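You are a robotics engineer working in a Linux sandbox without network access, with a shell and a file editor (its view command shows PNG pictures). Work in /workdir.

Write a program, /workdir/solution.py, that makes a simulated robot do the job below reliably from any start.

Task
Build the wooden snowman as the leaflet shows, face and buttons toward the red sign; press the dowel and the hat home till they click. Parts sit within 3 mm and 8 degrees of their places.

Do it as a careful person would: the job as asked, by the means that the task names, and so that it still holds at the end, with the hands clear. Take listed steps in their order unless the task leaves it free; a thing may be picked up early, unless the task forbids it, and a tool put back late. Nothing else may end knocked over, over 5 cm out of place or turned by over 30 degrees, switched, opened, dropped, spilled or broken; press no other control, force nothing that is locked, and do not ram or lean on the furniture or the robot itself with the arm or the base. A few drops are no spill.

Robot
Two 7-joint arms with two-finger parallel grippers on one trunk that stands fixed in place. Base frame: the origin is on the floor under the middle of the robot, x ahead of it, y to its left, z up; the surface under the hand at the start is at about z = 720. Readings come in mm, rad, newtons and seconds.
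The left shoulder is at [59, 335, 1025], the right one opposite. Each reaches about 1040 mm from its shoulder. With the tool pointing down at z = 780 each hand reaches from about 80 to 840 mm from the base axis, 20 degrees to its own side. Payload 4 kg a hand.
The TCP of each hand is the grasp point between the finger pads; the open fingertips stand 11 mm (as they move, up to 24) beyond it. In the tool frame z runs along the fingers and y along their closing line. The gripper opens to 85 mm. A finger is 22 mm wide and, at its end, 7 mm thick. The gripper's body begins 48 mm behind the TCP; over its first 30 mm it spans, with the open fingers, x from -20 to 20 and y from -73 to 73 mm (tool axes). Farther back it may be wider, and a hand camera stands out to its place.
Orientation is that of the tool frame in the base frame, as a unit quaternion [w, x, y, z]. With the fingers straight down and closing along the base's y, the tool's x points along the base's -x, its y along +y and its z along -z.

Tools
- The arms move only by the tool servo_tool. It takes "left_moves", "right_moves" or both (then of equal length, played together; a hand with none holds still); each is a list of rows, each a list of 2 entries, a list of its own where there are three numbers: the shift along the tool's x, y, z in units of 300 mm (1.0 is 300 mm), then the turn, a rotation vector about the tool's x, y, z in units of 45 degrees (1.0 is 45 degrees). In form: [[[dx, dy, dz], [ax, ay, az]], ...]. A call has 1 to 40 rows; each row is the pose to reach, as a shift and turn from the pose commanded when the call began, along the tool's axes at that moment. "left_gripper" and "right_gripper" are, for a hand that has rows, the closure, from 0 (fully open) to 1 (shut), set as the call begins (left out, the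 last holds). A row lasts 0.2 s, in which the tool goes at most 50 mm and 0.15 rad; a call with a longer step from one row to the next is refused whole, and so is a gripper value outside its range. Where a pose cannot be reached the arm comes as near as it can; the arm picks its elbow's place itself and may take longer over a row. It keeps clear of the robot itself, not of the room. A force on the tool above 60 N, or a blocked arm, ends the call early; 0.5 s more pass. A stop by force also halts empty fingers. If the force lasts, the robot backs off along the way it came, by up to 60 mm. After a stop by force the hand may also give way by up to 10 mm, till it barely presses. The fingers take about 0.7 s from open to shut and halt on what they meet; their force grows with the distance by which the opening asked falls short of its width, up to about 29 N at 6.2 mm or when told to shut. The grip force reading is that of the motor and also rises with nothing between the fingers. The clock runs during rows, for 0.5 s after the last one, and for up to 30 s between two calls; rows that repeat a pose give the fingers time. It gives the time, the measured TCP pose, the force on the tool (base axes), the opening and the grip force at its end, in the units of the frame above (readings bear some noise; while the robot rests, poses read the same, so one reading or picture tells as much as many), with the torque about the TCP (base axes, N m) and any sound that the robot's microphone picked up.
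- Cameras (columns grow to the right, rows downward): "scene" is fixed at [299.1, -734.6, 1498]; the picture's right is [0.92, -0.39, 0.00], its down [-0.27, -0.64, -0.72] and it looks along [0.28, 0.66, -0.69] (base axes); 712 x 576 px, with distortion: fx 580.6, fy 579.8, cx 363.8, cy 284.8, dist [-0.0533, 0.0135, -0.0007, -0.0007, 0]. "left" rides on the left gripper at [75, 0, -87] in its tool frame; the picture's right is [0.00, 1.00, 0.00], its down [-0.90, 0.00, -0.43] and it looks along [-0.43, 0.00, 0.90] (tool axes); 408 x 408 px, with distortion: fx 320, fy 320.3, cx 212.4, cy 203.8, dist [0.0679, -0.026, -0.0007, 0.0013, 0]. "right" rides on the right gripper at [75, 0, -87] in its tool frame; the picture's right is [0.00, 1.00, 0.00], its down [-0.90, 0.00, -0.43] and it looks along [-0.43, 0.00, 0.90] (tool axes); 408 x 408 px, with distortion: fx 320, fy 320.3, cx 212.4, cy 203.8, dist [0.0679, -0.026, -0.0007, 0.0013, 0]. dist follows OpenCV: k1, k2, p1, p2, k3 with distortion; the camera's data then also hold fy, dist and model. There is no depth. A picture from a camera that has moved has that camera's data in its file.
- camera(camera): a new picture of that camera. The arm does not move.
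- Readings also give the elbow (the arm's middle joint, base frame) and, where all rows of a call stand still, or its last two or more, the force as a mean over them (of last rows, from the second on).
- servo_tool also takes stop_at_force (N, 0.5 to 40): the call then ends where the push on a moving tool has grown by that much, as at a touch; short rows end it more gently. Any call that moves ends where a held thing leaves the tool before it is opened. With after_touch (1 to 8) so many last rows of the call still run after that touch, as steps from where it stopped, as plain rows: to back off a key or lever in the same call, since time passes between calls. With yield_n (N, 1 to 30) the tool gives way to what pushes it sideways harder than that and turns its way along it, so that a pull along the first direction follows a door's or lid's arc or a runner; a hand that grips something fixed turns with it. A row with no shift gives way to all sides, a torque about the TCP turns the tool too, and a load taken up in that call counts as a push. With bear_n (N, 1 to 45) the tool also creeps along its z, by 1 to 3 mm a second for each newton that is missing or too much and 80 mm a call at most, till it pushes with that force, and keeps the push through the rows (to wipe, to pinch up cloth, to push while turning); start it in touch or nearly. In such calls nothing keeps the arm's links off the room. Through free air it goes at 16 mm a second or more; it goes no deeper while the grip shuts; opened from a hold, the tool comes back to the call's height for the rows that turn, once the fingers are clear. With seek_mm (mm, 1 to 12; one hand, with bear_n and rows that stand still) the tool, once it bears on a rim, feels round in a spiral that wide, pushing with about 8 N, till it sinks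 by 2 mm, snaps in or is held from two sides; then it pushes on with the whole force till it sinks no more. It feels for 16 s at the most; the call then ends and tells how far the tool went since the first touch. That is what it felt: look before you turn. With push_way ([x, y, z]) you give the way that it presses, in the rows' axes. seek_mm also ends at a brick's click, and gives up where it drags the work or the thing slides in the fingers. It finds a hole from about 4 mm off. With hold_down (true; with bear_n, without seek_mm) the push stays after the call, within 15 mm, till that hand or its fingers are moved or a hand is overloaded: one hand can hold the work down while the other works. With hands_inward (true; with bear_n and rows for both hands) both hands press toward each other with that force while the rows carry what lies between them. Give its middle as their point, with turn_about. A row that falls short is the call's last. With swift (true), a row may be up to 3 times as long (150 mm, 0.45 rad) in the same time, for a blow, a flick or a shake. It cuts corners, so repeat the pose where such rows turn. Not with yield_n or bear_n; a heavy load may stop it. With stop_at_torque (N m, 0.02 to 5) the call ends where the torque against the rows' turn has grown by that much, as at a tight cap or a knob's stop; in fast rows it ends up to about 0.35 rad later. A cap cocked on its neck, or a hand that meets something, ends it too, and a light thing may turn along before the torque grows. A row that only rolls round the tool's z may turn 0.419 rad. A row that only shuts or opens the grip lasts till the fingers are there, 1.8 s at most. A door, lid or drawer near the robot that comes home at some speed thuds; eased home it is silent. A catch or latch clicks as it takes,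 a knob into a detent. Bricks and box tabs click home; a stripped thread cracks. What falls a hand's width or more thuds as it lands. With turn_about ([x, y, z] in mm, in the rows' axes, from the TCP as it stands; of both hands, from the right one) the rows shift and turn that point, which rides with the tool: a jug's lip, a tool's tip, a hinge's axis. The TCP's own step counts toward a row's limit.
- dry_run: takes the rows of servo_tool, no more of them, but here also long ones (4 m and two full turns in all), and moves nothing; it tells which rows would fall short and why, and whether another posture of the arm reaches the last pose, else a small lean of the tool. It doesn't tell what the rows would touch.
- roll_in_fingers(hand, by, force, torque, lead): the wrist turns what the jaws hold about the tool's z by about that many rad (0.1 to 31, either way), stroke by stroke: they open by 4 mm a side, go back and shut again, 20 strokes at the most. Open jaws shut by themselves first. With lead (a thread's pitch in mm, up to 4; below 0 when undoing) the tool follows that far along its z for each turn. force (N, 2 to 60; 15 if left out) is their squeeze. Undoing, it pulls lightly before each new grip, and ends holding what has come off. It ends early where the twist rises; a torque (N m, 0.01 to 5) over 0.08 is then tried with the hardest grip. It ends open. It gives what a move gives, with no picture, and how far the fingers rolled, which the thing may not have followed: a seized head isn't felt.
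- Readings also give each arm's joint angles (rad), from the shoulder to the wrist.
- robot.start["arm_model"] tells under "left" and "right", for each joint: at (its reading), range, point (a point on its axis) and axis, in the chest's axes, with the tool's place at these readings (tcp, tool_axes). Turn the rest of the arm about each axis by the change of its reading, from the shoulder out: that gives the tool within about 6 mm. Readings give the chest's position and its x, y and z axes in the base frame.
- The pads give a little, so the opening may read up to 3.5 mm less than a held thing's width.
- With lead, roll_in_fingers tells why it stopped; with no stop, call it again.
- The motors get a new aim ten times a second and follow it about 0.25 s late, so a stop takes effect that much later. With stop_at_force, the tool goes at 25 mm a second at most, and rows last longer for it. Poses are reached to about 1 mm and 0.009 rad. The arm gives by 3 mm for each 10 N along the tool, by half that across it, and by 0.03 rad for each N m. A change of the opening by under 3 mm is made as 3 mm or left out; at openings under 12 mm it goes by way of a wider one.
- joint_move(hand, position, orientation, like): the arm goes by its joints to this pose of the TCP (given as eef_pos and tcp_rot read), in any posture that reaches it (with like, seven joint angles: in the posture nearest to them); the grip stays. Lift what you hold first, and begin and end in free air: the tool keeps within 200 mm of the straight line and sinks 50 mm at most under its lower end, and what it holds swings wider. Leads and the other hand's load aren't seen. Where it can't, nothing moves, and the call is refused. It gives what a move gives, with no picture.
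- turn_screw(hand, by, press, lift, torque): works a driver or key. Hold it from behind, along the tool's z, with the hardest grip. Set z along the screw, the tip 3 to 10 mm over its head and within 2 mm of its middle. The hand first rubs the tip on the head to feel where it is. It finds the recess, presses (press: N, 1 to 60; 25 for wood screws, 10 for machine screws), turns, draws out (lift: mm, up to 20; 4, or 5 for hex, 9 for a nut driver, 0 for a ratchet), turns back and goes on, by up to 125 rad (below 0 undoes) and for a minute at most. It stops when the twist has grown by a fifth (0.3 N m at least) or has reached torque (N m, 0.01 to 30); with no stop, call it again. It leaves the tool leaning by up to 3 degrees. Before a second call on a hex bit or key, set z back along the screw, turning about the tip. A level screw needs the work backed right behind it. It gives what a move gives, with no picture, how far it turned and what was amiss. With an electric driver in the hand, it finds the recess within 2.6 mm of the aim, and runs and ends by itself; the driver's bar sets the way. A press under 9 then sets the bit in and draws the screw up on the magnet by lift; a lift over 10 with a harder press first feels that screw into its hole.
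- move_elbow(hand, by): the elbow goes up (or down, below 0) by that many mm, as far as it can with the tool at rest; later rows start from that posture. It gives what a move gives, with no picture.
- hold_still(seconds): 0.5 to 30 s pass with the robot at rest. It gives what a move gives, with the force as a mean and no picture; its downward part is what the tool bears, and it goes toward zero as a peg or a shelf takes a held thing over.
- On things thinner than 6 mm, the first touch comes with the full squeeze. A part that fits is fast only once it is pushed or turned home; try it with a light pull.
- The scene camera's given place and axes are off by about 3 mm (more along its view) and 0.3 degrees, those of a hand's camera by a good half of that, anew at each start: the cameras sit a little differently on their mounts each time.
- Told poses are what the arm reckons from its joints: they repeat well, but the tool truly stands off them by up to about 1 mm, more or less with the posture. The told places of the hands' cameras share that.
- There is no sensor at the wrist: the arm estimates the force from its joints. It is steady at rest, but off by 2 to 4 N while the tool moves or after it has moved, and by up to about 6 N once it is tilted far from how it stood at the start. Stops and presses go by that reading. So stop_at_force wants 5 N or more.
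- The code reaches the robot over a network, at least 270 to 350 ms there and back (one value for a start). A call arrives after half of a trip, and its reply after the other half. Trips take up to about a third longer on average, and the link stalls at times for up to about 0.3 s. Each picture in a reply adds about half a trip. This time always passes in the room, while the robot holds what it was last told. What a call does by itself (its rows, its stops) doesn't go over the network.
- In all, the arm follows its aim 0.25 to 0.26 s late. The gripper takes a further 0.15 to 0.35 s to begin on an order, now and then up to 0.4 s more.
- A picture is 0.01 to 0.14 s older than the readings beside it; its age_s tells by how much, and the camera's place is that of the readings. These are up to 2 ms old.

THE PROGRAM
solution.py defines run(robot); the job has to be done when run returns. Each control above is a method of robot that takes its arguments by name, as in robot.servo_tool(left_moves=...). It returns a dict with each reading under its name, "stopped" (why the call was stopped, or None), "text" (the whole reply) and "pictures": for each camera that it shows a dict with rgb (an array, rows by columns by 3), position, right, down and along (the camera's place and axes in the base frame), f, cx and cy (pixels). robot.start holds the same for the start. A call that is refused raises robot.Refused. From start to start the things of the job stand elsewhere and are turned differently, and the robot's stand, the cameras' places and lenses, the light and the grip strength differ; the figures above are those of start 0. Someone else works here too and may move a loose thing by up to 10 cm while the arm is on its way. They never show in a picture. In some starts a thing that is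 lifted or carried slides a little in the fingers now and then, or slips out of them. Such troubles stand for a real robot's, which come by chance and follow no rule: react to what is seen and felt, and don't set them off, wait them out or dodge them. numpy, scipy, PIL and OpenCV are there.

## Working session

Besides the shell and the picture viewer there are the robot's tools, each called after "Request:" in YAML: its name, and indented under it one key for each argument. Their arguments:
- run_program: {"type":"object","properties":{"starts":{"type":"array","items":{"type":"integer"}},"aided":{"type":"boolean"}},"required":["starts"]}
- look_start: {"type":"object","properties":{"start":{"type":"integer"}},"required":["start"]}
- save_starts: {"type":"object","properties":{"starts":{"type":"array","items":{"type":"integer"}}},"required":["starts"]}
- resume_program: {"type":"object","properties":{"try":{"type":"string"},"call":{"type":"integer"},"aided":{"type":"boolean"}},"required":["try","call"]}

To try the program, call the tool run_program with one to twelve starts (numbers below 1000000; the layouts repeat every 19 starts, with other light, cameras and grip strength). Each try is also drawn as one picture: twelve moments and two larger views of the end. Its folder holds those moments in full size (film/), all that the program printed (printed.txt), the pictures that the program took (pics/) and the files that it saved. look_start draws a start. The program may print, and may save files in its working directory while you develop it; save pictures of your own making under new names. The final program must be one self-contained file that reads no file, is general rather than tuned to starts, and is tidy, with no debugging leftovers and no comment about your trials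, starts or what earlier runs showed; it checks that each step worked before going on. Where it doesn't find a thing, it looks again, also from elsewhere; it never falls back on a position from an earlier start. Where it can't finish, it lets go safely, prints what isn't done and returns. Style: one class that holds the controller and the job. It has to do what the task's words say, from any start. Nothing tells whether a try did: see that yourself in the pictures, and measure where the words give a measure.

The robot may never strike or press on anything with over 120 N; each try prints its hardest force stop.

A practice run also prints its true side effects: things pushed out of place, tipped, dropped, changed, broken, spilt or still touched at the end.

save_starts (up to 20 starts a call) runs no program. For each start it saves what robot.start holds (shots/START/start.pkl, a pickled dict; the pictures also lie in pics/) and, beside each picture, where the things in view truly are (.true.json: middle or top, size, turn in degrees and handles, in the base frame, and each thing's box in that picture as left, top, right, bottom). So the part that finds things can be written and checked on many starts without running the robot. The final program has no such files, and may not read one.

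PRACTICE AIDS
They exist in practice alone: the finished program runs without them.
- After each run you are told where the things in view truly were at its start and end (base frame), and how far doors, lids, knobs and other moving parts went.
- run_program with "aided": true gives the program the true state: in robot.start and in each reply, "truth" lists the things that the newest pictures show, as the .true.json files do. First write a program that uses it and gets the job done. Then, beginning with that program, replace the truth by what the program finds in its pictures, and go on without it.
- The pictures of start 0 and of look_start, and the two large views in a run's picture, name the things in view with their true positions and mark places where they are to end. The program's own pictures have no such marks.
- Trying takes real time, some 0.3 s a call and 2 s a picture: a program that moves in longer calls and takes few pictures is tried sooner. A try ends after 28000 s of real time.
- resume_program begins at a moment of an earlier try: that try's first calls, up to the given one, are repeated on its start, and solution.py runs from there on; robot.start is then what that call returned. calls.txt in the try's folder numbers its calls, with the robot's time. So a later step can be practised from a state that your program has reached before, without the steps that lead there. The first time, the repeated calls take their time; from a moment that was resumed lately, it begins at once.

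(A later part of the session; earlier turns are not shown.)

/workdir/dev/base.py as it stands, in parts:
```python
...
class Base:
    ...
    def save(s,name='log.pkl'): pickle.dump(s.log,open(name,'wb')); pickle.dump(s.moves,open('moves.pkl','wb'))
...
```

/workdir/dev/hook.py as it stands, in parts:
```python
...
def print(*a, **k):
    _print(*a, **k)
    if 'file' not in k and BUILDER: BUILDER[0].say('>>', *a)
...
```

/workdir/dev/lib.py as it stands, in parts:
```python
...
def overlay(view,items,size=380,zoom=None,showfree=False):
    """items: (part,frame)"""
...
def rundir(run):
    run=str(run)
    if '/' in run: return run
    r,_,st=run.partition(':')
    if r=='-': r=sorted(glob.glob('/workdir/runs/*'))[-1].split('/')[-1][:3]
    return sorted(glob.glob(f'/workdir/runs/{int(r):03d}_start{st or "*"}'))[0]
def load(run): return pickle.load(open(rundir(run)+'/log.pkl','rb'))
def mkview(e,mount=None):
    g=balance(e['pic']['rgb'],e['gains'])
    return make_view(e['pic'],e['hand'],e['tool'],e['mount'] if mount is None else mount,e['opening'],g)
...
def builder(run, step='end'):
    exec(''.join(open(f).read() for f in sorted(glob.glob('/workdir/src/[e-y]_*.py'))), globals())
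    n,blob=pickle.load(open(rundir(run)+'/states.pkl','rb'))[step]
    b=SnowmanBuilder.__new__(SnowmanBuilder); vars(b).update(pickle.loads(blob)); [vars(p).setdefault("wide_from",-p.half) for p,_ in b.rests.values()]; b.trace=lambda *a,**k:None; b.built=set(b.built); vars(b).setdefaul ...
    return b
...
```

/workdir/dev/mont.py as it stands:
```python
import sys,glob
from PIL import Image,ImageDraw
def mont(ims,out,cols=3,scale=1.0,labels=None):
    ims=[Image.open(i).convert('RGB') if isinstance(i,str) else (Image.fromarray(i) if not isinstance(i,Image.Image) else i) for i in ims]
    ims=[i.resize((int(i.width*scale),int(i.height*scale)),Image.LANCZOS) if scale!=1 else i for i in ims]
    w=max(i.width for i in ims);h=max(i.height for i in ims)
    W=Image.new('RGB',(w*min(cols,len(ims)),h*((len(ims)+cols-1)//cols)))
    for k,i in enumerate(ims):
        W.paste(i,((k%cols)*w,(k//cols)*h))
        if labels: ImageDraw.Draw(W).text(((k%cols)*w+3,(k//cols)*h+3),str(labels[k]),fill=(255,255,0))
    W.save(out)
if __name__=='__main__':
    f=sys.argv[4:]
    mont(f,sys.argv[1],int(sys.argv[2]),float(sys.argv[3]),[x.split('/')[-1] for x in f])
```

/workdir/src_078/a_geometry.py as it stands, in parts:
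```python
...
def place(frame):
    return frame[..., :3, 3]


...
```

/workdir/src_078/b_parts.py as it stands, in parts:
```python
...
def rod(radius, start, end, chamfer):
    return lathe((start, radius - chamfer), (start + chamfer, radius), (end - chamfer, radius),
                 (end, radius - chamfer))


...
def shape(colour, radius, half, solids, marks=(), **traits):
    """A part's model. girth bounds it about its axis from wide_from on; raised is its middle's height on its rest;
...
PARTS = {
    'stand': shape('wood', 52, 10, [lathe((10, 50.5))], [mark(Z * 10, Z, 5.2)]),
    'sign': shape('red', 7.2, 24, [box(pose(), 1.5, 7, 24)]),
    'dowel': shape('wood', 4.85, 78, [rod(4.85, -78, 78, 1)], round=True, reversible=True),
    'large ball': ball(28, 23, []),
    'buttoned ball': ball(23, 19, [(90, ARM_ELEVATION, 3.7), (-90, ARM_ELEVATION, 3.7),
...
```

Request:
run_program:
  starts: [261,262,264,266,258,269,272,273,274,275,276,277]
  aided: true

```text
start 261: the program ran to its end; ended at 1288 s after 655 calls; force stops 0; side effects: none; picture: runs/078_start261/film.png
truly, at the start (base frame, mm): large ball middle [666.0, 128.0, 749.0], turned 78.0 degrees; buttoned ball middle [595.0, -299.0, 745.0], turned 8.0 degrees; felt scarf middle [513.0, 346.0, 730.0], turned -103.0 degrees; snowman head middle [637.0, 40.0, 742.0], turned -106.0 degrees; hat brim middle [705.0, -285.0, 737.0], turned -90.0 degrees; carrot nose middle [585.0, 205.0, 742.0], turned 180.0 degrees; twig arm middle [565.0, 297.0, 742.0], turned 90.0 degrees; twig arm middle [575.0, -397.0, 742.0], turned -90.0 degrees; long dowel middle [715.0, -185.0, 804.0], turned 180.0 degrees; hat crown middle [677.0, -346.0, 739.0], turned -74.0 degrees; log stand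 middle [645.0, -65.0, 743.0], turned -90.0 degrees; snowman project board middle [625.0, -65.0, 738.0], turned -90.0 degrees
truly, at the end (base frame, mm): large ball middle [645.0, -66.0, 769.0], turned 82.0 degrees; buttoned ball middle [645.0, -67.0, 811.0], turned -91.0 degrees; felt scarf middle [650.0, -65.0, 834.0], turned -91.0 degrees; snowman head middle [646.0, -67.0, 854.0], turned -91.0 degrees; hat brim middle [645.0, -67.0, 872.0], turned -121.0 degrees; carrot nose middle [618.0, -67.0, 854.0], turned 180.0 degrees; twig arm middle [646.0, -30.0, 828.0], turned 90.0 degrees; twig arm middle [645.0, -104.0, 828.0], turned -91.0 degrees; long dowel middle [645.0, -66.0, 810.0], turned 89.0 degrees; hat crown middle [645.0, -66.0, 888.0], turned -48.0 degrees
crown: the crown slipped out of the fingers
The snowman is built.

start 262: the program ran to its end; ended at 1615 s after 746 calls; force stops 0; side effects: none; picture: runs/078_start262/film.png
truly, at the start (base frame, mm): large ball middle [647.0, 185.0, 749.0], turned -19.0 degrees; buttoned ball middle [566.0, -180.0, 745.0], turned -157.0 degrees; felt scarf middle [420.0, 322.0, 728.0], turned -43.0 degrees; snowman head middle [365.0, 238.0, 736.0], turned 7.0 degrees; hat brim middle [655.0, -235.0, 737.0], turned -90.0 degrees; carrot nose middle [535.0, 255.0, 742.0], turned 180.0 degrees; twig arm middle [515.0, 347.0, 742.0], turned 90.0 degrees; twig arm middle [525.0, -347.0, 742.0], turned -90.0 degrees; long dowel middle [665.0, -135.0, 804.0], turned 180.0 degrees; hat crown middle [664.0, -398.0, 739.0], turned -166.0 degrees; log stand middle [595.0, -15.0, 743.0], turned -90.0 degrees; snowman project board middle [575.0, -15.0, 738.0], turned -90.0 degrees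; snowman leaflet middle [862.0, -54.0, 853.0], turned -84.0 degrees
truly, at the end (base frame, mm): large ball middle [538.0, -25.0, 769.0], turned -18.0 degrees; buttoned ball middle [539.0, -25.0, 811.0], turned 149.0 degrees; felt scarf middle [538.0, -31.0, 834.0], turned 149.0 degrees; snowman head middle [539.0, -26.0, 854.0], turned 145.0 degrees; hat brim middle [539.0, -25.0, 872.0], turned -35.0 degrees; carrot nose middle [555.0, -3.0, 854.0], turned 54.0 degrees; twig arm middle [515.0, 347.0, 742.0], turned 90.0 degrees; twig arm middle [525.0, -347.0, 742.0], turned -90.0 degrees; hat crown middle [539.0, -25.0, 888.0], turned -167.0 degrees
   REFUSED joint_move it found no way there; nothing moved
dowel: cannot see the stand with its sign
scarf: cannot see how the scarf sits in the fingers
scarf: cannot see how the scarf sits in the fingers
left twig: no hand can get at the left twig
left twig: no hand can get at the left twig
left twig: no hand can get at the left twig
left twig: no hand can get at the left twig
left twig: no hand can get at the left twig
left twig: no hand can get at the left twig
left twig: no hand can get at the left twig
left twig: no hand can get at the left twig
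left twig: no hand can get at the left twig
left twig: no hand can get at the left twig
left twig: no hand can get at the left twig
left twig: no hand can get at the left twig
left twig: no hand can get at the left twig
left twig: no hand can get at the left twig
Not done: left twig, right twig

start 264: the program ran to its end; ended at 1375 s after 680 calls; force stops 0; side effects: none; picture: runs/078_start264/film.png
truly, at the start (base frame, mm): large ball middle [702.0, -72.0, 749.0], turned -114.0 degrees; buttoned ball middle [462.0, -367.0, 745.0], turned 74.0 degrees; felt scarf middle [697.0, 199.0, 730.0], turned 97.0 degrees; snowman head middle [543.0, 133.0, 742.0], turned 84.0 degrees; hat brim middle [655.0, -285.0, 737.0], turned -90.0 degrees; carrot nose middle [535.0, 205.0, 742.0], turned 180.0 degrees; twig arm middle [515.0, 297.0, 742.0], turned 90.0 degrees; twig arm middle [525.0, -397.0, 742.0], turned -90.0 degrees; long dowel middle [665.0, -185.0, 804.0], turned 180.0 degrees; hat crown middle [617.0, -349.0, 739.0], turned -146.0 degrees; log stand middle [595.0, -65.0, 743.0], turned -90.0 degrees; snowman project board middle [575.0, -65.0, 738.0], turned -90.0 degrees; snowman leaflet middle [857.0, -70.0, 853.0], turned -88.0 degrees
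truly, at the end (base frame, mm): large ball middle [596.0, -64.0, 769.0], turned 126.0 degrees; buttoned ball middle [595.0, -65.0, 811.0], turned -90.0 degrees; felt scarf middle [600.0, -62.0, 834.0], turned -90.0 degrees; snowman head middle [596.0, -65.0, 854.0], turned -90.0 degrees; hat brim middle [595.0, -64.0, 872.0], turned -117.0 degrees; carrot nose middle [568.0, -65.0, 854.0], turned 179.0 degrees; twig arm middle [595.0, -28.0, 828.0], turned 90.0 degrees; twig arm middle [596.0, -101.0, 828.0], turned -88.0 degrees; hat crown middle [594.0, -65.0, 888.0], turned -116.0 degrees
   REFUSED joint_move it found no way there; nothing moved
The snowman is built.

start 266: the program ran to its end; ended at 1497 s after 703 calls; force stops 0; side effects: none; picture: runs/078_start266/film.png
truly, at the start (base frame, mm): large ball middle [694.0, 38.0, 749.0], turned -54.0 degrees; buttoned ball middle [582.0, -268.0, 745.0], turned 175.0 degrees; felt scarf middle [468.0, 360.0, 730.0], turned 104.0 degrees; snowman head middle [505.0, 144.0, 742.0], turned -152.0 degrees; hat brim middle [655.0, -285.0, 737.0], turned -90.0 degrees; carrot nose middle [535.0, 205.0, 742.0], turned 180.0 degrees; twig arm middle [515.0, 297.0, 742.0], turned 90.0 degrees; twig arm middle [525.0, -397.0, 742.0], turned -90.0 degrees; long dowel middle [665.0, -185.0, 804.0], turned 180.0 degrees; hat crown middle [599.0, -403.0, 739.0], turned -66.0 degrees; log stand middle [595.0, -65.0, 743.0], turned -90.0 degrees; snowman project board middle [575.0, -65.0, 738.0], turned -90.0 degrees; snowman leaflet middle [869.0, -136.0, 853.0], turned -95.0 degrees
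truly, at the end (base frame, mm): large ball middle [595.0, -66.0, 769.0], turned 7.0 degrees; buttoned ball middle [595.0, -67.0, 811.0], turned -90.0 degrees; felt scarf middle [599.0, -64.0, 834.0], turned -90.0 degrees; snowman head middle [595.0, -67.0, 854.0], turned -90.0 degrees; hat brim middle [594.0, -67.0, 872.0], turned 151.0 degrees; carrot nose middle [567.0, -67.0, 854.0], turned 179.0 degrees; twig arm middle [595.0, -30.0, 828.0], turned 90.0 degrees; twig arm middle [595.0, -103.0, 828.0], turned -89.0 degrees; hat crown middle [593.0, -67.0, 888.0], turned 79.0 degrees
The snowman is built.

start 258: the program ran to its end; ended at 1651 s after 766 calls; force stops 0; side effects: none; picture: runs/078_start258/film.png
truly, at the start (base frame, mm): large ball middle [782.0, 270.0, 743.0], turned 124.0 degrees; buttoned ball middle [448.0, -374.0, 745.0], turned 144.0 degrees; felt scarf middle [472.0, 290.0, 730.0], turned 123.0 degrees; snowman head middle [368.0, 158.0, 736.0], turned -81.0 degrees; hat brim middle [655.0, -285.0, 737.0], turned -90.0 degrees; carrot nose middle [535.0, 205.0, 742.0], turned 180.0 degrees; twig arm middle [515.0, 297.0, 742.0], turned 90.0 degrees; twig arm middle [525.0, -397.0, 742.0], turned -90.0 degrees; long dowel middle [665.0, -185.0, 804.0], turned 180.0 degrees; hat crown middle [593.0, -370.0, 739.0], turned -24.0 degrees; log stand middle [595.0, -65.0, 743.0], turned -90.0 degrees; snowman project board middle [575.0, -65.0, 738.0], turned -90.0 degrees
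truly, at the end (base frame, mm): large ball middle [595.0, -65.0, 769.0], turned 126.0 degrees; buttoned ball middle [596.0, -65.0, 811.0], turned -90.0 degrees; felt scarf middle [600.0, -62.0, 834.0], turned -90.0 degrees; snowman head middle [596.0, -65.0, 854.0], turned -89.0 degrees; hat brim middle [596.0, -65.0, 872.0], turned -57.0 degrees; carrot nose middle [569.0, -65.0, 854.0], turned -180.0 degrees; twig arm middle [595.0, -28.0, 828.0], turned 90.0 degrees; twig arm middle [596.0, -102.0, 828.0], turned -89.0 degrees; hat crown middle [596.0, -65.0, 888.0], turned 64.0 degrees
scarf: the scarf has tipped in the fingers
The snowman is built.

start 269: the program ran to its end; ended at 2603 s after 1173 calls; force stops 0; side effects: none; picture: runs/078_start269/film.png
truly, at the start (base frame, mm): large ball middle [751.0, -166.0, 749.0], turned 151.0 degrees; buttoned ball middle [600.0, -241.0, 745.0], turned -43.0 degrees; felt scarf middle [647.0, 137.0, 730.0], turned -34.0 degrees; snowman head middle [414.0, 115.0, 736.0], turned -108.0 degrees; hat brim middle [705.0, -335.0, 737.0], turned -90.0 degrees; carrot nose middle [585.0, 155.0, 742.0], turned 180.0 degrees; twig arm middle [565.0, 247.0, 742.0], turned 90.0 degrees; twig arm middle [575.0, -447.0, 742.0], turned -90.0 degrees; long dowel middle [715.0, -235.0, 804.0], turned 180.0 degrees; hat crown middle [661.0, -474.0, 739.0], turned -120.0 degrees; log stand middle [645.0, -115.0, 743.0], turned -90.0 degrees; snowman project board middle [625.0, -115.0, 738.0], turned -90.0 degrees
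truly, at the end (base frame, mm): large ball middle [646.0, -116.0, 769.0], turned 62.0 degrees; buttoned ball middle [647.0, -116.0, 811.0], turned -90.0 degrees; felt scarf middle [652.0, -113.0, 834.0], turned -90.0 degrees; snowman head middle [648.0, -116.0, 854.0], turned -90.0 degrees; hat brim middle [648.0, -116.0, 872.0], turned 101.0 degrees; carrot nose middle [621.0, -116.0, 854.0], turned 180.0 degrees; twig arm middle [647.0, -79.0, 828.0], turned 90.0 degrees; twig arm middle [647.0, -153.0, 828.0], turned -91.0 degrees; hat crown middle [648.0, -116.0, 888.0], turned -3.0 degrees
   REFUSED joint_move it found no way there; nothing moved
buttoned ball: the buttoned ball slipped out of the fingers
   REFUSED joint_move it found no way there; nothing moved
   REFUSED joint_move it found no way there; nothing moved
   REFUSED joint_move it found no way there; nothing moved
   REFUSED joint_move it found no way there; nothing moved
nose: the fingers missed the nose
right twig: the right twig slipped out of the fingers
The snowman is built.

start 272: the program ran to its end; ended at 1578 s after 730 calls; force stops 0; side effects: none; picture: runs/078_start272/film.png
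truly, at the start (base frame, mm): large ball middle [702.0, 187.0, 749.0], turned -85.0 degrees; buttoned ball middle [448.0, -333.0, 745.0], turned -81.0 degrees; felt scarf middle [460.0, 438.0, 730.0], turned -95.0 degrees; snowman head middle [490.0, 221.0, 742.0], turned 102.0 degrees; hat brim middle [655.0, -185.0, 737.0], turned -90.0 degrees; carrot nose middle [535.0, 305.0, 742.0], turned 180.0 degrees; twig arm middle [515.0, 397.0, 742.0], turned 90.0 degrees; twig arm middle [525.0, -297.0, 742.0], turned -90.0 degrees; long dowel middle [665.0, -85.0, 804.0], turned 180.0 degrees; hat crown middle [618.0, -346.0, 739.0], turned -45.0 degrees; log stand middle [595.0, 35.0, 743.0], turned -90.0 degrees; snowman project board middle [575.0, 35.0, 738.0], turned -90.0 degrees; snowman leaflet middle [852.0, 57.0, 853.0], turned -90.0 degrees
truly, at the end (base frame, mm): large ball middle [596.0, 35.0, 769.0], turned -25.0 degrees; buttoned ball middle [595.0, 35.0, 811.0], turned -90.0 degrees; felt scarf middle [599.0, 37.0, 834.0], turned -90.0 degrees; snowman head middle [596.0, 34.0, 854.0], turned -92.0 degrees; hat brim middle [595.0, 35.0, 872.0], turned -2.0 degrees; carrot nose middle [569.0, 35.0, 854.0], turned 179.0 degrees; twig arm middle [595.0, 71.0, 828.0], turned 90.0 degrees; twig arm middle [595.0, -2.0, 828.0], turned -90.0 degrees; hat crown middle [595.0, 35.0, 888.0], turned -76.0 degrees
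The snowman is built.

start 273: the program ran to its end; ended at 1989 s after 961 calls; force stops 0; side effects: none; picture: runs/078_start273/film.png
truly, at the start (base frame, mm): large ball middle [696.0, 105.0, 749.0], turned 43.0 degrees; buttoned ball middle [496.0, -204.0, 745.0], turned 94.0 degrees; felt scarf middle [494.0, 243.0, 730.0], turned -62.0 degrees; snowman head middle [507.0, 94.0, 742.0], turned 75.0 degrees; hat brim middle [655.0, -235.0, 737.0], turned -90.0 degrees; carrot nose middle [535.0, 255.0, 742.0], turned 180.0 degrees; twig arm middle [515.0, 347.0, 742.0], turned 90.0 degrees; twig arm middle [525.0, -347.0, 742.0], turned -90.0 degrees; long dowel middle [665.0, -135.0, 804.0], turned 180.0 degrees; hat crown middle [583.0, -358.0, 739.0], turned -100.0 degrees; log stand middle [595.0, -15.0, 743.0], turned -90.0 degrees; snowman project board middle [575.0, -15.0, 738.0], turned -90.0 degrees; snowman leaflet middle [861.0, -5.0, 853.0], turned -86.0 degrees
truly, at the end (base frame, mm): large ball middle [596.0, -13.0, 769.0], turned -84.0 degrees; buttoned ball middle [595.0, -13.0, 811.0], turned -89.0 degrees; felt scarf middle [600.0, -10.0, 834.0], turned -89.0 degrees; snowman head middle [595.0, -13.0, 854.0], turned -89.0 degrees; hat brim middle [595.0, -13.0, 872.0], turned -29.0 degrees; carrot nose middle [568.0, -13.0, 854.0], turned -180.0 degrees; twig arm middle [595.0, 24.0, 828.0], turned 91.0 degrees; twig arm middle [595.0, -50.0, 828.0], turned -90.0 degrees; hat crown middle [595.0, -13.0, 888.0], turned 169.0 degrees
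   REFUSED joint_move it found no way there; nothing moved
nose: the nose slipped out of the fingers
nose: the fingers missed the nose
left twig: the left twig slipped out of the fingers
The snowman is built.

start 274: the program ran to its end; ended at 1354 s after 656 calls; force stops 0; side effects: none; picture: runs/078_start274/film.png
truly, at the start (base frame, mm): large ball middle [616.0, 158.0, 749.0], turned 70.0 degrees; buttoned ball middle [586.0, -317.0, 745.0], turned 147.0 degrees; felt scarf middle [546.0, 300.0, 730.0], turned -92.0 degrees; snowman head middle [433.0, -216.0, 742.0], turned -113.0 degrees; hat brim middle [655.0, -285.0, 737.0], turned -90.0 degrees; carrot nose middle [535.0, 205.0, 742.0], turned 180.0 degrees; twig arm middle [515.0, 297.0, 742.0], turned 90.0 degrees; twig arm middle [525.0, -397.0, 742.0], turned -90.0 degrees; long dowel middle [665.0, -185.0, 804.0], turned -180.0 degrees; hat crown middle [631.0, -396.0, 739.0], turned -169.0 degrees; log stand middle [595.0, -65.0, 743.0], turned -90.0 degrees; snowman project board middle [575.0, -65.0, 738.0], turned -90.0 degrees
truly, at the end (base frame, mm): large ball middle [605.0, -54.0, 769.0], turned -68.0 degrees; buttoned ball middle [605.0, -55.0, 811.0], turned -101.0 degrees; felt scarf middle [610.0, -53.0, 834.0], turned -101.0 degrees; snowman head middle [606.0, -54.0, 854.0], turned -101.0 degrees; hat brim middle [605.0, -54.0, 872.0], turned 169.0 degrees; carrot nose middle [579.0, -49.0, 854.0], turned 169.0 degrees; twig arm middle [612.0, -18.0, 828.0], turned 79.0 degrees; twig arm middle [599.0, -91.0, 828.0], turned -100.0 degrees; long dowel middle [605.0, -54.0, 810.0], turned -21.0 degrees; hat crown middle [606.0, -54.0, 889.0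], turned 60.0 degrees
   REFUSED joint_move it found no way there; nothing moved
The snowman is built.

start 275: the program ran to its end; ended at 1325 s after 683 calls; force stops 0; side effects: none; picture: runs/078_start275/film.png
truly, at the start (base frame, mm): large ball middle [695.0, -111.0, 749.0], turned -166.0 degrees; buttoned ball middle [433.0, -198.0, 745.0], turned -52.0 degrees; felt scarf middle [645.0, 294.0, 730.0], turned 123.0 degrees; snowman head middle [525.0, 51.0, 742.0], turned -54.0 degrees; hat brim middle [655.0, -285.0, 737.0], turned -90.0 degrees; carrot nose middle [535.0, 205.0, 742.0], turned 180.0 degrees; twig arm middle [515.0, 297.0, 742.0], turned 90.0 degrees; twig arm middle [525.0, -397.0, 742.0], turned -90.0 degrees; long dowel middle [665.0, -185.0, 804.0], turned -180.0 degrees; hat crown middle [639.0, -431.0, 739.0], turned 27.0 degrees; log stand middle [595.0, -65.0, 743.0], turned -90.0 degrees; snowman project board middle [575.0, -65.0, 738.0], turned -90.0 degrees
truly, at the end (base frame, mm): large ball middle [595.0, -65.0, 769.0], turned -139.0 degrees; buttoned ball middle [595.0, -65.0, 811.0], turned -90.0 degrees; felt scarf middle [600.0, -62.0, 834.0], turned -90.0 degrees; snowman head middle [595.0, -66.0, 854.0], turned -91.0 degrees; hat brim middle [596.0, -66.0, 872.0], turned -65.0 degrees; carrot nose middle [540.0, 171.0, 732.0], turned 173.0 degrees; twig arm middle [515.0, 297.0, 742.0], turned 90.0 degrees; twig arm middle [525.0, -397.0, 742.0], turned -90.0 degrees; hat crown middle [595.0, -65.0, 889.0], turned -154.0 degrees
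   REFUSED joint_move it found no way there; nothing moved
   REFUSED joint_move it found no way there; nothing moved
   REFUSED joint_move it found no way there; nothing moved
   REFUSED joint_move it found no way there; nothing moved
   REFUSED joint_move it found no way there; nothing moved
   REFUSED joint_move it found no way there; nothing moved
   REFUSED joint_move it found no way there; nothing moved
   REFUSED joint_move it found no way there; nothing moved
large ball: there is no free way to the snowman with the large ball
nose: the nose slipped out of the fingers
nose: the fingers met something on their way to the nose
nose: the fingers met something on their way to the nose
nose: the fingers met something on their way to the nose
nose: the fingers met something on their way to the nose
nose: the fingers met something on their way to the nose
nose: the fingers met something on their way to the nose
nose: the fingers met something on their way to the nose
nose: the fingers met something on their way to the nose
nose: the fingers met something on their way to the nose
nose: the fingers met something on their way to the nose
nose: the fingers met something on their way to the nose
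nose: the fingers met something on their way to the nose
nose: the fingers met something on their way to the nose
Not done: nose, left twig, right twig

start 276: the program ran to its end; ended at 1354 s after 663 calls; force stops 0; side effects: none; picture: runs/078_start276/film.png
truly, at the start (base frame, mm): large ball middle [671.0, 57.0, 749.0], turned -143.0 degrees; buttoned ball middle [499.0, 37.0, 745.0], turned 97.0 degrees; felt scarf middle [684.0, 268.0, 730.0], turned -136.0 degrees; snowman head middle [522.0, 115.0, 742.0], turned 112.0 degrees; hat brim middle [705.0, -285.0, 737.0], turned -90.0 degrees; carrot nose middle [585.0, 205.0, 742.0], turned 180.0 degrees; twig arm middle [565.0, 297.0, 742.0], turned 90.0 degrees; twig arm middle [575.0, -397.0, 742.0], turned -90.0 degrees; long dowel middle [715.0, -185.0, 804.0], turned 180.0 degrees; hat crown middle [715.0, -461.0, 739.0], turned -67.0 degrees; log stand middle [645.0, -65.0, 743.0], turned -90.0 degrees; snowman project board middle [625.0, -65.0, 738.0], turned -90.0 degrees
truly, at the end (base frame, mm): large ball middle [646.0, -66.0, 769.0], turned -50.0 degrees; buttoned ball middle [647.0, -65.0, 811.0], turned -90.0 degrees; felt scarf middle [652.0, -63.0, 834.0], turned -90.0 degrees; snowman head middle [647.0, -65.0, 854.0], turned -90.0 degrees; hat brim middle [647.0, -65.0, 872.0], turned -179.0 degrees; carrot nose middle [620.0, -66.0, 854.0], turned -179.0 degrees; twig arm middle [647.0, -29.0, 828.0], turned 90.0 degrees; twig arm middle [647.0, -102.0, 828.0], turned -90.0 degrees; hat crown middle [647.0, -66.0, 888.0], turned -39.0 degrees
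   REFUSED joint_move it found no way there; nothing moved
   REFUSED joint_move it found no way there; nothing moved
   REFUSED joint_move it found no way there; nothing moved
The snowman is built.

start 277: the program ran to its end; ended at 1649 s after 748 calls; force stops 0; side effects: none; picture: runs/078_start277/film.png
truly, at the start (base frame, mm): large ball middle [782.0, 270.0, 743.0], turned 124.0 degrees; buttoned ball middle [448.0, -374.0, 745.0], turned 144.0 degrees; felt scarf middle [472.0, 290.0, 730.0], turned 123.0 degrees; snowman head middle [368.0, 158.0, 736.0], turned -81.0 degrees; hat brim middle [655.0, -285.0, 737.0], turned -90.0 degrees; carrot nose middle [535.0, 205.0, 742.0], turned 180.0 degrees; twig arm middle [515.0, 297.0, 742.0], turned 90.0 degrees; twig arm middle [525.0, -397.0, 742.0], turned -90.0 degrees; long dowel middle [665.0, -185.0, 804.0], turned 180.0 degrees; hat crown middle [593.0, -370.0, 739.0], turned -24.0 degrees; log stand middle [595.0, -65.0, 743.0], turned -90.0 degrees; snowman project board middle [575.0, -65.0, 738.0], turned -90.0 degrees; snowman leaflet middle [850.0, -26.0, 853.0], turned -91.0 degrees
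truly, at the end (base frame, mm): large ball middle [597.0, -65.0, 769.0], turned -174.0 degrees; buttoned ball middle [597.0, -65.0, 811.0], turned -89.0 degrees; felt scarf middle [602.0, -62.0, 834.0], turned -89.0 degrees; snowman head middle [598.0, -64.0, 854.0], turned -89.0 degrees; hat brim middle [598.0, -64.0, 872.0], turned 32.0 degrees; carrot nose middle [571.0, -64.0, 854.0], turned 180.0 degrees; twig arm middle [597.0, -28.0, 828.0], turned 91.0 degrees; twig arm middle [597.0, -101.0, 828.0], turned -90.0 degrees; hat crown middle [598.0, -64.0, 888.0], turned -115.0 degrees
   REFUSED joint_move it found no way there; nothing moved
The snowman is built.
```

```bash
cd /workdir; awk '/=== STEP large ball/{exit} {print}' runs/078_start262/trace.txt | cut -c1-210
```

```text
[28 67s] === STEP dowel
[30 70s] inspect dowel r 1 [ 665.2 -136.2  804. ] az 0.1 tilt 0.2 share 0.92 lead inf err [ 0.2 -1.2 -0. ] yaw -89.9 truetilt 0
[32 74s] inspect dowel r 2 [ 665.8 -136.2  799.8] az -0.0 tilt 0.2 share 0.93 lead inf err [ 0.8 -1.2 -4.2] yaw -90.0 truetilt 0
[32 74s] PLAN dowel right cost 5 pick az -5 tilt 0 camaz -0 put az -180 tilt 0 camaz -180 [595. -16. 810.] yaw -180 grip [-0.  -0.  78.7]
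[35 81s] take dowel r 1 [ 666.  -135.7  804. ] az -0.0 tilt 0.2 share 1.00 lead 0.0 err [ 1.  -0.7  0. ] yaw -90.0 truetilt 0
[43 97s] see_load dowel r 1 [607.1 -15.5 834.4] az -179.9 tilt 0.5 share 0.99 lead 0.0 err [-0.9 -0.5  2.4] yaw -89.9 truetilt 0
[43 97s] see_host stand r 1 [595.6 -15.1 736. ] az -179.8 tilt 0.0 share 1.00 lead 0.0 err [ 0.6 -0.1  0. ] yaw 0.2 truetilt 0
[56 114s]   pushed dowel short 0.0 clicks 0
[62 122s]   pushed dowel short -6.9 clicks 0
[65 125s] see_load dowel r 1 [608.1 -15.4 834.5] az -179.8 tilt 0.5 share 0.99 lead 0.0 err [ 0.1 -0.4  2.5] yaw -89.8 truetilt 1
[65 125s] see_host stand r 1 [609.5 -18.6 736. ] az -179.8 tilt 0.0 share 0.51 lead 0.0 err [  1.5  -3.6 -17. ] yaw 0.2 truetilt 0
[67 127s] see_load dowel r 1 [583.6   8.8 833.7] az -179.9 tilt 0.3 share 0.96 lead 0.0 err [-0.4 -0.2  2.7] yaw -89.9 truetilt 1
[67 127s] see_host stand r 1 [587.3  -0.  736. ] az -179.8 tilt 0.0 share 0.40 lead 0.0 err [  4.3  -9.  -16. ] yaw 0.2 truetilt 1
[88 170s] >>    REFUSED joint_move it found no way there; nothing moved
[106 210s] >> dowel: cannot see the stand with its sign
[108 215s] see_load dowel r 1 [540.9 -19.7 831.1] az 59.8 tilt 2.5 share 0.86 lead 0.0 err [0.9 2.3 4.1] yaw -90.2 truetilt 1
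[132 261s] inspect dowel r 1 [538.8 -33.6 817.1] az -60.6 tilt 0.2 share 0.97 lead inf err [ -0.2 -10.6   2.1] yaw 149.4 truetilt 0
[135 271s] inspect dowel r 2 [539.  -23.3 815.9] az -60.6 tilt 0.2 share 0.95 lead inf err [-0.  -0.3  0.9] yaw 149.4 truetilt 0
[153 299s]    CALL servo_tool None ['heard: snap']
[153 300s]   pushed dowel short -4.1 clicks 1
[160 314s] inspect dowel r 1 [538.5 -23.6 810.1] az -60.1 tilt 0.7 share 0.96 lead inf err [-0.5 -0.6  0.1] yaw 149.9 truetilt 1
[162 318s] inspect dowel r 2 [538.8 -23.6 809.3] az -59.8 tilt 0.8 share 0.98 lead inf err [-0.2 -0.6 -0.7] yaw 150.2 truetilt 1
[162 318s] === DONE dowel
```

```bash
cd /workdir; awk '/=== STEP nose/{f=1} f{print}' runs/078_start275/trace.txt | cut -c1-200 | head -42; echo; awk '/=== STEP large ball/{exit} {print}' runs/078_start274/trace.txt | cut -c1-200
```

```text
[441 833s] === STEP nose
[443 836s] inspect nose l 1 [535.6 205.9 742.5] az -112.7 tilt 90.3 share 1.00 lead inf err [0.6 0.9 0.5] yaw -0.1 truetilt 0
[445 840s] inspect nose l 2 [535.6 206.  742.7] az -71.4 tilt 89.9 share 1.00 lead inf err [0.6 1.  0.7] yaw -0.2 truetilt 0
[445 840s] PLAN nose right cost 61 pick az -0 tilt 45 camaz 180 put az -0 tilt 45 camaz 180 [500.  80. 731.] yaw 0 grip [12.1  0.  17.3]
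[449 849s] take nose r 1 [534.7 205.2 742. ] az -0.1 tilt 90.0 share 0.98 lead 0.0 err [-0.3  0.2  0. ] yaw -0.1 truetilt 0
[455 858s]    CALL servo_tool stopped in row 4 (right hand): the held thing left the tool; the commanded pose is now the measured one []
[455 859s] >> nose: the nose slipped out of the fingers
[462 868s] inspect nose r 1 [571.7 -63.6 853.7] az 4.3 tilt 86.7 share 0.44 lead inf err [  32.7 -235.6  121.7] yaw 12.2 truetilt 19
[464 873s] inspect nose r 2 [573.  -64.8 853.5] az 0.6 tilt 87.6 share 0.37 lead inf err [  34.  -236.8  121.5] yaw 9.1 truetilt 19
[474 897s] inspect nose l 1 [542.9 174.3 739.1] az 174.6 tilt 95.3 share 0.99 lead inf err [3.9 2.3 7.1] yaw 1.5 truetilt 19
[476 900s] inspect nose l 2 [539.6 171.9 731.5] az 28.0 tilt 89.6 share 1.00 lead inf err [ 0.6 -0.1 -0.5] yaw -0.6 truetilt 19
[476 900s] PLAN nose left cost 23 pick az 172 tilt 0 camaz 172 put az -91 tilt 60 camaz 179 [564. -65. 854.] yaw 89 grip [-8.5  0.  19.5]
[480 911s] take nose l 1 [540.1 172.  731.5] az -7.4 tilt 90.0 share 0.96 lead 0.0 err [ 1.1 -0.  -0.5] yaw -0.4 truetilt 19
[485 919s] >> nose: the fingers met something on their way to the nose
[491 932s] inspect nose l 1 [540.7 172.3 731. ] az -3.4 tilt 88.9 share 1.00 lead inf err [ 1.7  1.3 -1. ] yaw 0.0 truetilt 19
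[493 936s] inspect nose l 2 [540.1 171.9 732.6] az -30.3 tilt 88.1 share 0.96 lead inf err [1.1 0.9 0.6] yaw 0.6 truetilt 19
[493 936s] PLAN nose left cost 48 pick az 174 tilt 0 camaz 174 put az -91 tilt 60 camaz 179 [564. -65. 854.] yaw 89 grip [-8.5  0.  19.5]
[499 950s] take nose l 1 [540.5 171.8 731.5] az -7.2 tilt 90.0 share 0.95 lead 0.0 err [ 1.5  0.8 -0.5] yaw -0.2 truetilt 19
[504 959s] >> nose: the fingers met something on their way to the nose
[509 968s] inspect nose l 1 [540.3 172.2 731.2] az -14.3 tilt 89.0 share 1.00 lead inf err [ 1.3  1.2 -0.8] yaw -0.0 truetilt 19
[511 971s] inspect nose l 2 [539.8 171.9 732.3] az -27.1 tilt 88.4 share 0.97 lead inf err [0.8 0.9 0.3] yaw 0.3 truetilt 19
[511 971s] PLAN nose left cost 73 pick az 173 tilt 0 camaz 173 put az -91 tilt 60 camaz 179 [564. -64. 854.] yaw 89 grip [-8.5  0.  19.5]
[515 983s] take nose l 1 [539.8 172.3 731.5] az -7.2 tilt 90.0 share 0.96 lead 0.0 err [ 0.8  1.3 -0.5] yaw -0.2 truetilt 19
[520 990s] >> nose: the fingers met something on their way to the nose
[525 1000s] inspect nose l 1 [540.8 172.3 731.1] az -4.1 tilt 89.4 share 1.00 lead inf err [ 1.8  1.3 -0.9] yaw -0.3 truetilt 19
[527 1003s] inspect nose l 2 [540.2 171.9 732.5] az -24.9 tilt 89.1 share 0.97 lead inf err [1.2 0.9 0.5] yaw -0.0 truetilt 19
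[527 1003s] PLAN nose left cost 98 pick az 173 tilt 0 camaz 173 put az -91 tilt 60 camaz 179 [564. -64. 854.] yaw 89 grip [-8.5  0.  19.5]
[531 1014s] take nose l 1 [540.3 171.9 731.5] az -7.3 tilt 90.0 share 0.96 lead 0.0 err [ 1.3  0.9 -0.5] yaw -0.3 truetilt 19
[536 1022s] >> nose: the fingers met something on their way to the nose
[541 1032s] inspect nose l 1 [540.7 172.  731. ] az -0.8 tilt 89.1 share 1.00 lead inf err [ 0.7  1.  -1. ] yaw -0.1 truetilt 19
[543 1035s] inspect nose l 2 [540.  171.7 732.5] az -36.3 tilt 88.9 share 0.99 lead inf err [0.  0.7 0.5] yaw 0.1 truetilt 19
[543 1035s] PLAN nose left cost 123 pick az 173 tilt 0 camaz 173 put az -91 tilt 60 camaz 179 [564. -64. 854.] yaw 89 grip [-8.5  0.  19.5]
[547 1047s] take nose l 1 [540.3 172.2 731.5] az -7.3 tilt 90.0 share 0.96 lead 0.0 err [ 0.3  1.2 -0.5] yaw -0.3 truetilt 19
[552 1055s] >> nose: the fingers met something on their way to the nose
[557 1064s] inspect nose l 1 [540.8 172.1 730.9] az -3.6 tilt 89.3 share 0.98 lead inf err [ 0.8  1.1 -1.1] yaw -0.0 truetilt 19
[559 1068s] inspect nose l 2 [540.  171.8 732.1] az 3.5 tilt 89.7 share 0.94 lead inf err [-0.   0.8  0.1] yaw -0.2 truetilt 19
[559 1068s] PLAN nose left cost 148 pick az 173 tilt 0 camaz 173 put az -91 tilt 60 camaz 179 [564. -64. 854.] yaw 89 grip [-8.5  0.  19.5]
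[563 1079s] take nose l 1 [540.1 172.2 731.5] az -7.4 tilt 90.0 share 0.96 lead 0.0 err [ 0.1  1.2 -0.5] yaw -0.4 truetilt 19
[568 1087s] >> nose: the fingers met something on their way to the nose
[573 1097s] inspect nose l 1 [541.1 172.1 731. ] az -0.8 tilt 89.3 share 0.98 lead inf err [ 1.1  1.1 -1. ] yaw -0.2 truetilt 19
[575 1100s] inspect nose l 2 [539.8 171.7 732.5] az 118.5 tilt 90.8 share 0.97 lead inf err [-0.2  0.7  0.5] yaw -0.8 truetilt 19
[575 1100s] PLAN nose left cost 173 pick az -8 tilt 0 camaz 172 put az -91 tilt 60 camaz 179 [564. -65. 854.] yaw 89 grip [-8.5  0.  19.5]

[28 66s] === STEP dowel
[30 69s] inspect dowel r 1 [ 664.  -184.6  803.5] az -0.0 tilt 0.6 share 0.96 lead inf err [-1.   0.4 -0.5] yaw -90.0 truetilt 0
[32 73s] inspect dowel r 2 [ 664.  -184.6  803.8] az 0.0 tilt 0.2 share 0.98 lead inf err [-1.   0.4 -0.2] yaw -90.0 truetilt 0
[32 73s] PLAN dowel right cost 5 pick az 21 tilt 0 camaz 15 put az -165 tilt 0 camaz -165 [594. -64. 810.] yaw 180 grip [-0.  -0.  78.7]
[35 80s] take dowel r 1 [ 665.7 -183.6  804. ] az 0.0 tilt 0.2 share 1.00 lead 0.0 err [0.7 1.4 0. ] yaw -90.0 truetilt 0
[43 97s] see_load dowel r 1 [606.4 -65.2 833.7] az -179.8 tilt 0.3 share 0.99 lead 0.0 err [ 0.4 -0.2 -0.3] yaw -89.8 truetilt 0
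[43 97s] see_host stand r 1 [594.8 -64.9 736. ] az 180.0 tilt 0.0 share 1.00 lead 0.0 err [-0.2  0.1 -0. ] yaw -0.0 truetilt 0
[56 114s]   pushed dowel short 0.5 clicks 0
[63 123s]   pushed dowel short -9.2 clicks 0
[70 134s] inspect dowel r 1 [594.2 -64.9 813.7] az 179.9 tilt 0.3 share 0.98 lead inf err [-0.8  0.1 -1.3] yaw -90.1 truetilt 0
[72 140s] inspect dowel r 2 [594.3 -64.9 813.5] az -180.0 tilt 0.2 share 0.98 lead inf err [-0.7  0.1 -1.5] yaw -90.0 truetilt 0
[87 161s]    CALL servo_tool None ['heard: snap']
[87 162s]   pushed dowel short -2.1 clicks 1
[94 176s] inspect dowel r 1 [599.2 -64.6 810.8] az 179.8 tilt 0.8 share 0.95 lead inf err [ 4.2 -0.6  0.8] yaw -91.2 truetilt 0
[96 182s] inspect dowel r 2 [593.7 -64.6 810.1] az 179.6 tilt 0.5 share 0.97 lead inf err [-1.3 -0.6  0.1] yaw -91.4 truetilt 0
[96 182s] === DONE dowel
```

```bash
cd /workdir; python - <<'E'
exec(open('/workdir/dev/lib.py').read())
from PIL import Image
L=load('78:275'); b=builder('78:275'); ims=[]
for e in L:
    if e['n'] in (474,476,480):
        f=e['fits'][-1][1]; p,r=b.rests['nose rest']
        ims.append(overlay(mkview(e),[(PARTS['nose'],f),(shape('blue',11,18,[rod(11,-18,18,0.1)]),r)]))
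Image.fromarray(np.hstack(ims)).save('v/m.png')
print(place(r),r[:3,2])
for k,name,kw,aim,fn,rr in pickle.load(open(rundir('78:275')+'/calls.pkl','rb')):
    if 480<k<486: print(k,fn,rr['left_eef_pos'],rr['left_ft_force'],rr['left_gripper_width'])
for s in (274,262,261,272):
    print(s,[(round(rr['right_eef_pos'][2],1),round(rr['right_ft_force'][2])) for k,name,kw,aim,fn,rr in pickle.load(open(rundir(f'78:{s}')+'/calls.pkl','rb')) if 44<k<63 and name!='camera'])
E
grep -E "see_host stand|STEP|pushed|>>" runs/078_start274/trace.txt | awk '/STEP/||/>>/||/pushed/{print substr($0,1,60)} /see_host/{print substr($0,1,75)}' | tail -42
```

```text
[535.55 206.   734.  ] [-1.  0.  0.]
481 take [531.4, 173.3, 760.0] [-1.9, 0.0, 2.0] 24.8
482 push [531.8, 173.2, 759.8] [-4.6, 0.7, 11.7] 24.8
483 push [531.9, 173.4, 760.0] [-1.9, 0.0, 2.7] 24.8
484 draw_back [531.8, 173.3, 760.0] [-1.7, 0.2, 2.6] 24.8
485 draw_back [530.9, 173.4, 805.0] [-0.8, 0.1, 0.3] 24.8
274 [(913.4, -1), (911.3, -1), (908.4, -1), (905.8, 0), (903.7, -1), (901.5, -1), (899.2, 2), (898.4, 4), (898.1, 5), (897.6, 7), (897.3, 7), (897.5, 0), (897.5, 4), (897.4, 6), (895.3, 8), (894.8, 11), (894.3, 14), (893.8, 16)]
262 [(912.3, -1), (910.0, 0), (907.5, -1), (905.2, 0), (902.6, 1), (899.9, 2), (899.5, 4), (899.1, 6), (898.4, 8), (896.8, 8), (895.8, 10), (895.9, 0), (895.7, 2), (895.7, 7), (895.6, 8), (895.7, 12), (895.0, 15), (895.0, 1)]
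261 [(913.4, -1), (911.1, -1), (908.8, -1), (906.1, -1), (903.1, -1), (901.2, -1), (898.2, -1), (898.2, 2), (898.0, 2), (897.5, 4), (897.3, 5), (896.5, 6), (896.5, 2), (896.5, 5), (895.5, 7), (894.5, 8), (893.8, 10), (893.7, 14)]
272 [(915.0, 0), (912.4, -1), (909.9, 0), (907.8, -1), (905.2, 0), (902.0, -1), (900.0, -1), (899.1, 2), (898.0, 5), (897.4, 7), (895.6, 7), (895.2, 2), (895.2, 4), (895.1, 6), (895.0, 9), (894.5, 10), (893.9, 13)]
[231 457s] see_host stand l 1 [604.6 -53.8 736. ] az 170.5 tilt 0.0 share 1
[241 469s]   pushed scarf short -1.1 clicks 1
[247 478s]   pushed scarf short -58.3 clicks 1
[256 501s] === STEP buttoned ball
[260 512s] === STEP scarf
[266 531s] === STEP head
[285 574s] see_host stand r 1 [604.  -53.3 736. ] az 170.5 tilt 0.0 share 1
[294 586s]   pushed head short -0.0 clicks 1
[300 594s]   pushed head short -50.9 clicks 1
[309 611s] === STEP brim
[324 652s] see_host stand r 1 [604.  -53.7 736. ] az 170.6 tilt 0.0 share 1
[333 664s]   pushed brim short -0.6 clicks 1
[338 671s]   pushed brim short -18.1 clicks 1
[347 686s] === STEP crown
[361 717s] see_host stand r 1 [604.3 -52.2 736. ] az 170.6 tilt 0.0 share 1
[370 730s]   pushed crown short -0.3 clicks 1
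[375 736s]   pushed crown short -11.1 clicks 2
[385 756s] === STEP nose
[429 844s] see_host stand r 1 [603.5 -55.1 736. ] az 170.5 tilt 0.0 share 1
[444 874s]   pushed crown short 1.5 clicks 2
[451 884s]   pushed nose short -7.1 clicks 2
[453 886s]   pushed nose short -12.8 clicks 2
[474 942s]   pushed nose short 65.5 clicks 2
[484 971s] === STEP left twig
[501 1014s] see_host stand l 1 [603.4 -54.5 736. ] az 170.6 tilt 0.0 share 
[516 1041s]   pushed crown short 1.6 clicks 3
[522 1049s]   pushed left twig short -6.1 clicks 3
[529 1057s]   pushed left twig short -15.5 clicks 3
[544 1085s] === STEP right twig
[559 1119s] see_host stand r 1 [604.3 -53.5 736. ] az 170.2 tilt 0.0 share 
[574 1146s]   pushed crown short 1.6 clicks 3
[580 1154s]   pushed right twig short -7.0 clicks 3
[585 1160s]   pushed right twig short -13.7 clicks 3
[610 1230s]   pushed twigs short -2.6 clicks 3
[619 1258s] === STEP buttoned ball
[625 1276s] === STEP scarf
[629 1282s] === STEP head
[635 1301s] === STEP crown
[640 1312s] === STEP nose
[644 1321s] === STEP left twig
[651 1341s] === STEP right twig
[656 1354s] >> The snowman is built.
```

View /workdir/v/m.png

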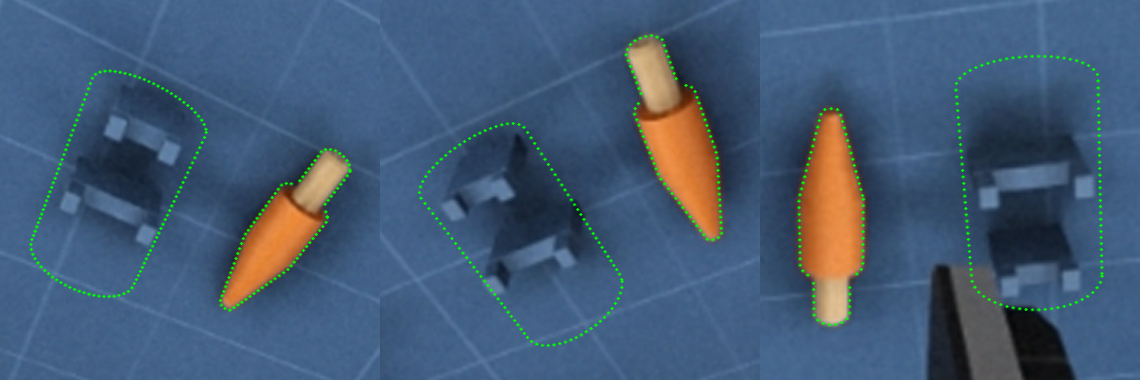

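```bash
cd /workdir; awk '/=== STEP large ball/{f=1} /=== STEP scarf/{exit} f{print}' runs/078_start274/trace.txt | cut -c1-170; grep -c "clicks 3" runs/078_*/trace.txt | tr '\n' ' '; grep -E "heard" runs/078_start274/trace.txt | cut -c1-100
```

```text
[96 182s] === STEP large ball
[99 192s] inspect large ball l 1 [615.6 157.7 749. ] az 0.1 tilt 0.5 share 1.00 lead 2.0 err [-0.4 -0.3  0. ] yaw 20.1 truetilt 0
[101 196s] inspect large ball l 2 [615.9 157.7 748.8] az -0.1 tilt 0.5 share 1.00 lead 3.6 err [-0.1 -0.3 -0.2] yaw 19.9 truetilt 0
[101 196s] PLAN large ball left cost 25 pick az -105 tilt 60 camaz -105 put az -15 tilt 60 camaz -15 [594. -65. 769.] yaw 90 grip [0.  0.  8.2]
[104 207s] take large ball l 1 [615.1 157.1 749. ] az -0.1 tilt 0.0 share 1.00 lead 0.0 err [-0.9 -0.9  0. ] yaw 19.9 truetilt 0
[111 219s] >>    REFUSED joint_move it found no way there; nothing moved
[113 224s] see_load large ball l 1 [ 533.9 -112.   921.4] az 90.2 tilt 1.2 share 0.99 lead 0.0 err [-1.1 -1.  -0.6] yaw 20.2 truetilt 0
[113 224s] see_host stand l 1 [593.8 -65.3 736. ] az 179.8 tilt 0.0 share 1.00 lead 0.0 err [-1.2 -0.3 -0. ] yaw -0.2 truetilt 0
[113 224s] see_host dowel l 1 [593.  -65.4 810.1] az 179.6 tilt 0.5 share 1.00 lead 0.0 err [-2.  -1.4  0.1] yaw -91.4 truetilt 0
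[122 237s]   pushed large ball short -0.8 clicks 1
[127 247s]   pushed large ball short -142.1 clicks 1
[136 272s] inspect large ball r 1 [593.7 -64.9 768.8] az 0.0 tilt 0.1 share 0.93 lead 9.3 err [-1.3  0.1 -0.2] yaw -69.0 truetilt 0
[138 276s] inspect large ball r 2 [594.4 -64.9 768.4] az 0.3 tilt 0.3 share 0.94 lead 9.3 err [-0.6  0.1 -0.6] yaw -68.7 truetilt 0
[138 276s] === DONE large ball
[138 276s] === STEP buttoned ball
[140 281s] inspect buttoned ball r 1 [ 585.1 -316.7  744. ] az 57.5 tilt 0.6 share 0.98 lead 0.2 err [-0.9  0.3 -1. ] yaw -0.5 truetilt 0
[142 285s] inspect buttoned ball r 2 [ 585.5 -316.4  744.9] az 57.9 tilt 0.8 share 0.90 lead 1.8 err [-0.5  0.6 -0.1] yaw -0.1 truetilt 0
[142 285s] PLAN buttoned ball right cost 16 pick az -92 tilt 30 camaz -92 put az 30 tilt 30 camaz 30 [594. -65. 811.] yaw 180 grip [ 0. -0. 10.]
[146 297s] take buttoned ball r 1 [ 586.4 -316.3  745. ] az 57.7 tilt 0.0 share 0.98 lead 0.0 err [ 0.4  0.7 -0. ] yaw -0.3 truetilt 0
[153 310s] see_load buttoned ball r 1 [531.9 -16.1 916.7] az 178.9 tilt 0.9 share 0.97 lead 0.0 err [-1.1  0.9  0.7] yaw -0.1 truetilt 0
[153 310s] see_host stand r 1 [590.5 -61.8 736. ] az 179.8 tilt 0.0 share 0.57 lead 0.0 err [-13.5  -7.8  -0. ] yaw 8.8 truetilt 0
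[153 310s] see_host dowel r 1 [593.7 -58.1 810. ] az -0.0 tilt 0.5 share 0.65 lead 0.0 err [-10.3  -4.1  -1. ] yaw 111.0 truetilt 0
[155 313s] see_load buttoned ball r 1 [556.3 -76.9 917. ] az 179.5 tilt 0.4 share 0.96 lead 0.0 err [-0.7  0.1 -0. ] yaw -0.5 truetilt 1
[155 313s] see_host stand r 1 [603.3 -53.2 736. ] az 179.8 tilt 0.0 share 1.00 lead 0.0 err [-0.7  0.8  0. ] yaw 8.8 truetilt 0
[155 313s] see_host dowel r 1 [606.4 -53.1 810. ] az -0.0 tilt 0.5 share 0.78 lead 0.0 err [ 2.4  0.9 -1. ] yaw 111.0 truetilt 0
[163 324s]   pushed buttoned ball short 7.0 clicks 1
[166 327s] see_load buttoned ball r 1 [569.5 -66.2 916.9] az 179.8 tilt 0.1 share 0.88 lead 0.0 err [-1.5 -0.2 -0.1] yaw -0.2 truetilt 1
[166 327s] see_host stand r 1 [603.6 -53.1 736. ] az 179.8 tilt 0.0 share 1.00 lead 0.0 err [-0.4  0.9 -0. ] yaw 8.8 truetilt 0
[166 327s] see_host dowel r 1 [602.2 -54.5 810. ] az -0.0 tilt 0.9 share 1.00 lead 0.0 err [-1.8 -0.5 -1. ] yaw 111.0 truetilt 0
[175 339s]   pushed buttoned ball short 0.1 clicks 1
[181 349s]   pushed buttoned ball short -95.6 clicks 1
[188 363s] inspect buttoned ball r 1 [603.  -53.5 811.5] az 179.7 tilt 0.0 share 0.84 lead 0.3 err [-1.  -0.5  0.5] yaw -0.3 truetilt 0
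[190 366s] inspect buttoned ball r 2 [603.9 -53.4 810.7] az -180.0 tilt 0.6 share 0.84 lead 2.2 err [-0.1 -0.4 -0.3] yaw 0.0 truetilt 0
[190 366s] PLAN buttoned ball left cost 18 pick az 45 tilt 30 camaz 45 put az 36 tilt 30 camaz 36 [603. -54. 811.] yaw 171 grip [ 0.  0. 10.]
[194 379s] take buttoned ball l 1 [603.4 -54.  811. ] az 179.9 tilt 0.0 share 0.86 lead 0.0 err [-0.6 -1.  -0. ] yaw -0.1 truetilt 0
[208 412s] inspect buttoned ball r 1 [603.7 -53.4 810.7] az 170.2 tilt 0.1 share 0.87 lead 0.6 err [-1.3  0.6 -0.3] yaw 0.2 truetilt 0
[210 415s] inspect buttoned ball r 2 [604.4 -53.4 810.5] az 170.1 tilt 0.6 share 0.92 lead 2.3 err [-0.6  0.6 -0.5] yaw 0.1 truetilt 0
[210 415s] === DONE buttoned ball
runs/078_start258/trace.txt:7 runs/078_start261/trace.txt:7 runs/078_start262/trace.txt:0 runs/078_start264/trace.txt:7 runs/078_start266/trace.txt:7 runs/078_start269/trace.txt:9 runs/078_start272/trace.txt:7 runs/078_start273/trace.txt:19 runs/078_start274/trace.txt:7 runs/078_start275/trace.txt:0 runs/078_start276/trace.txt:7 runs/078_start277/trace.txt:7 [87 161s]    CALL servo_tool None ['heard: snap']
[374 734s]    CALL servo_tool None ['heard: snap']
```

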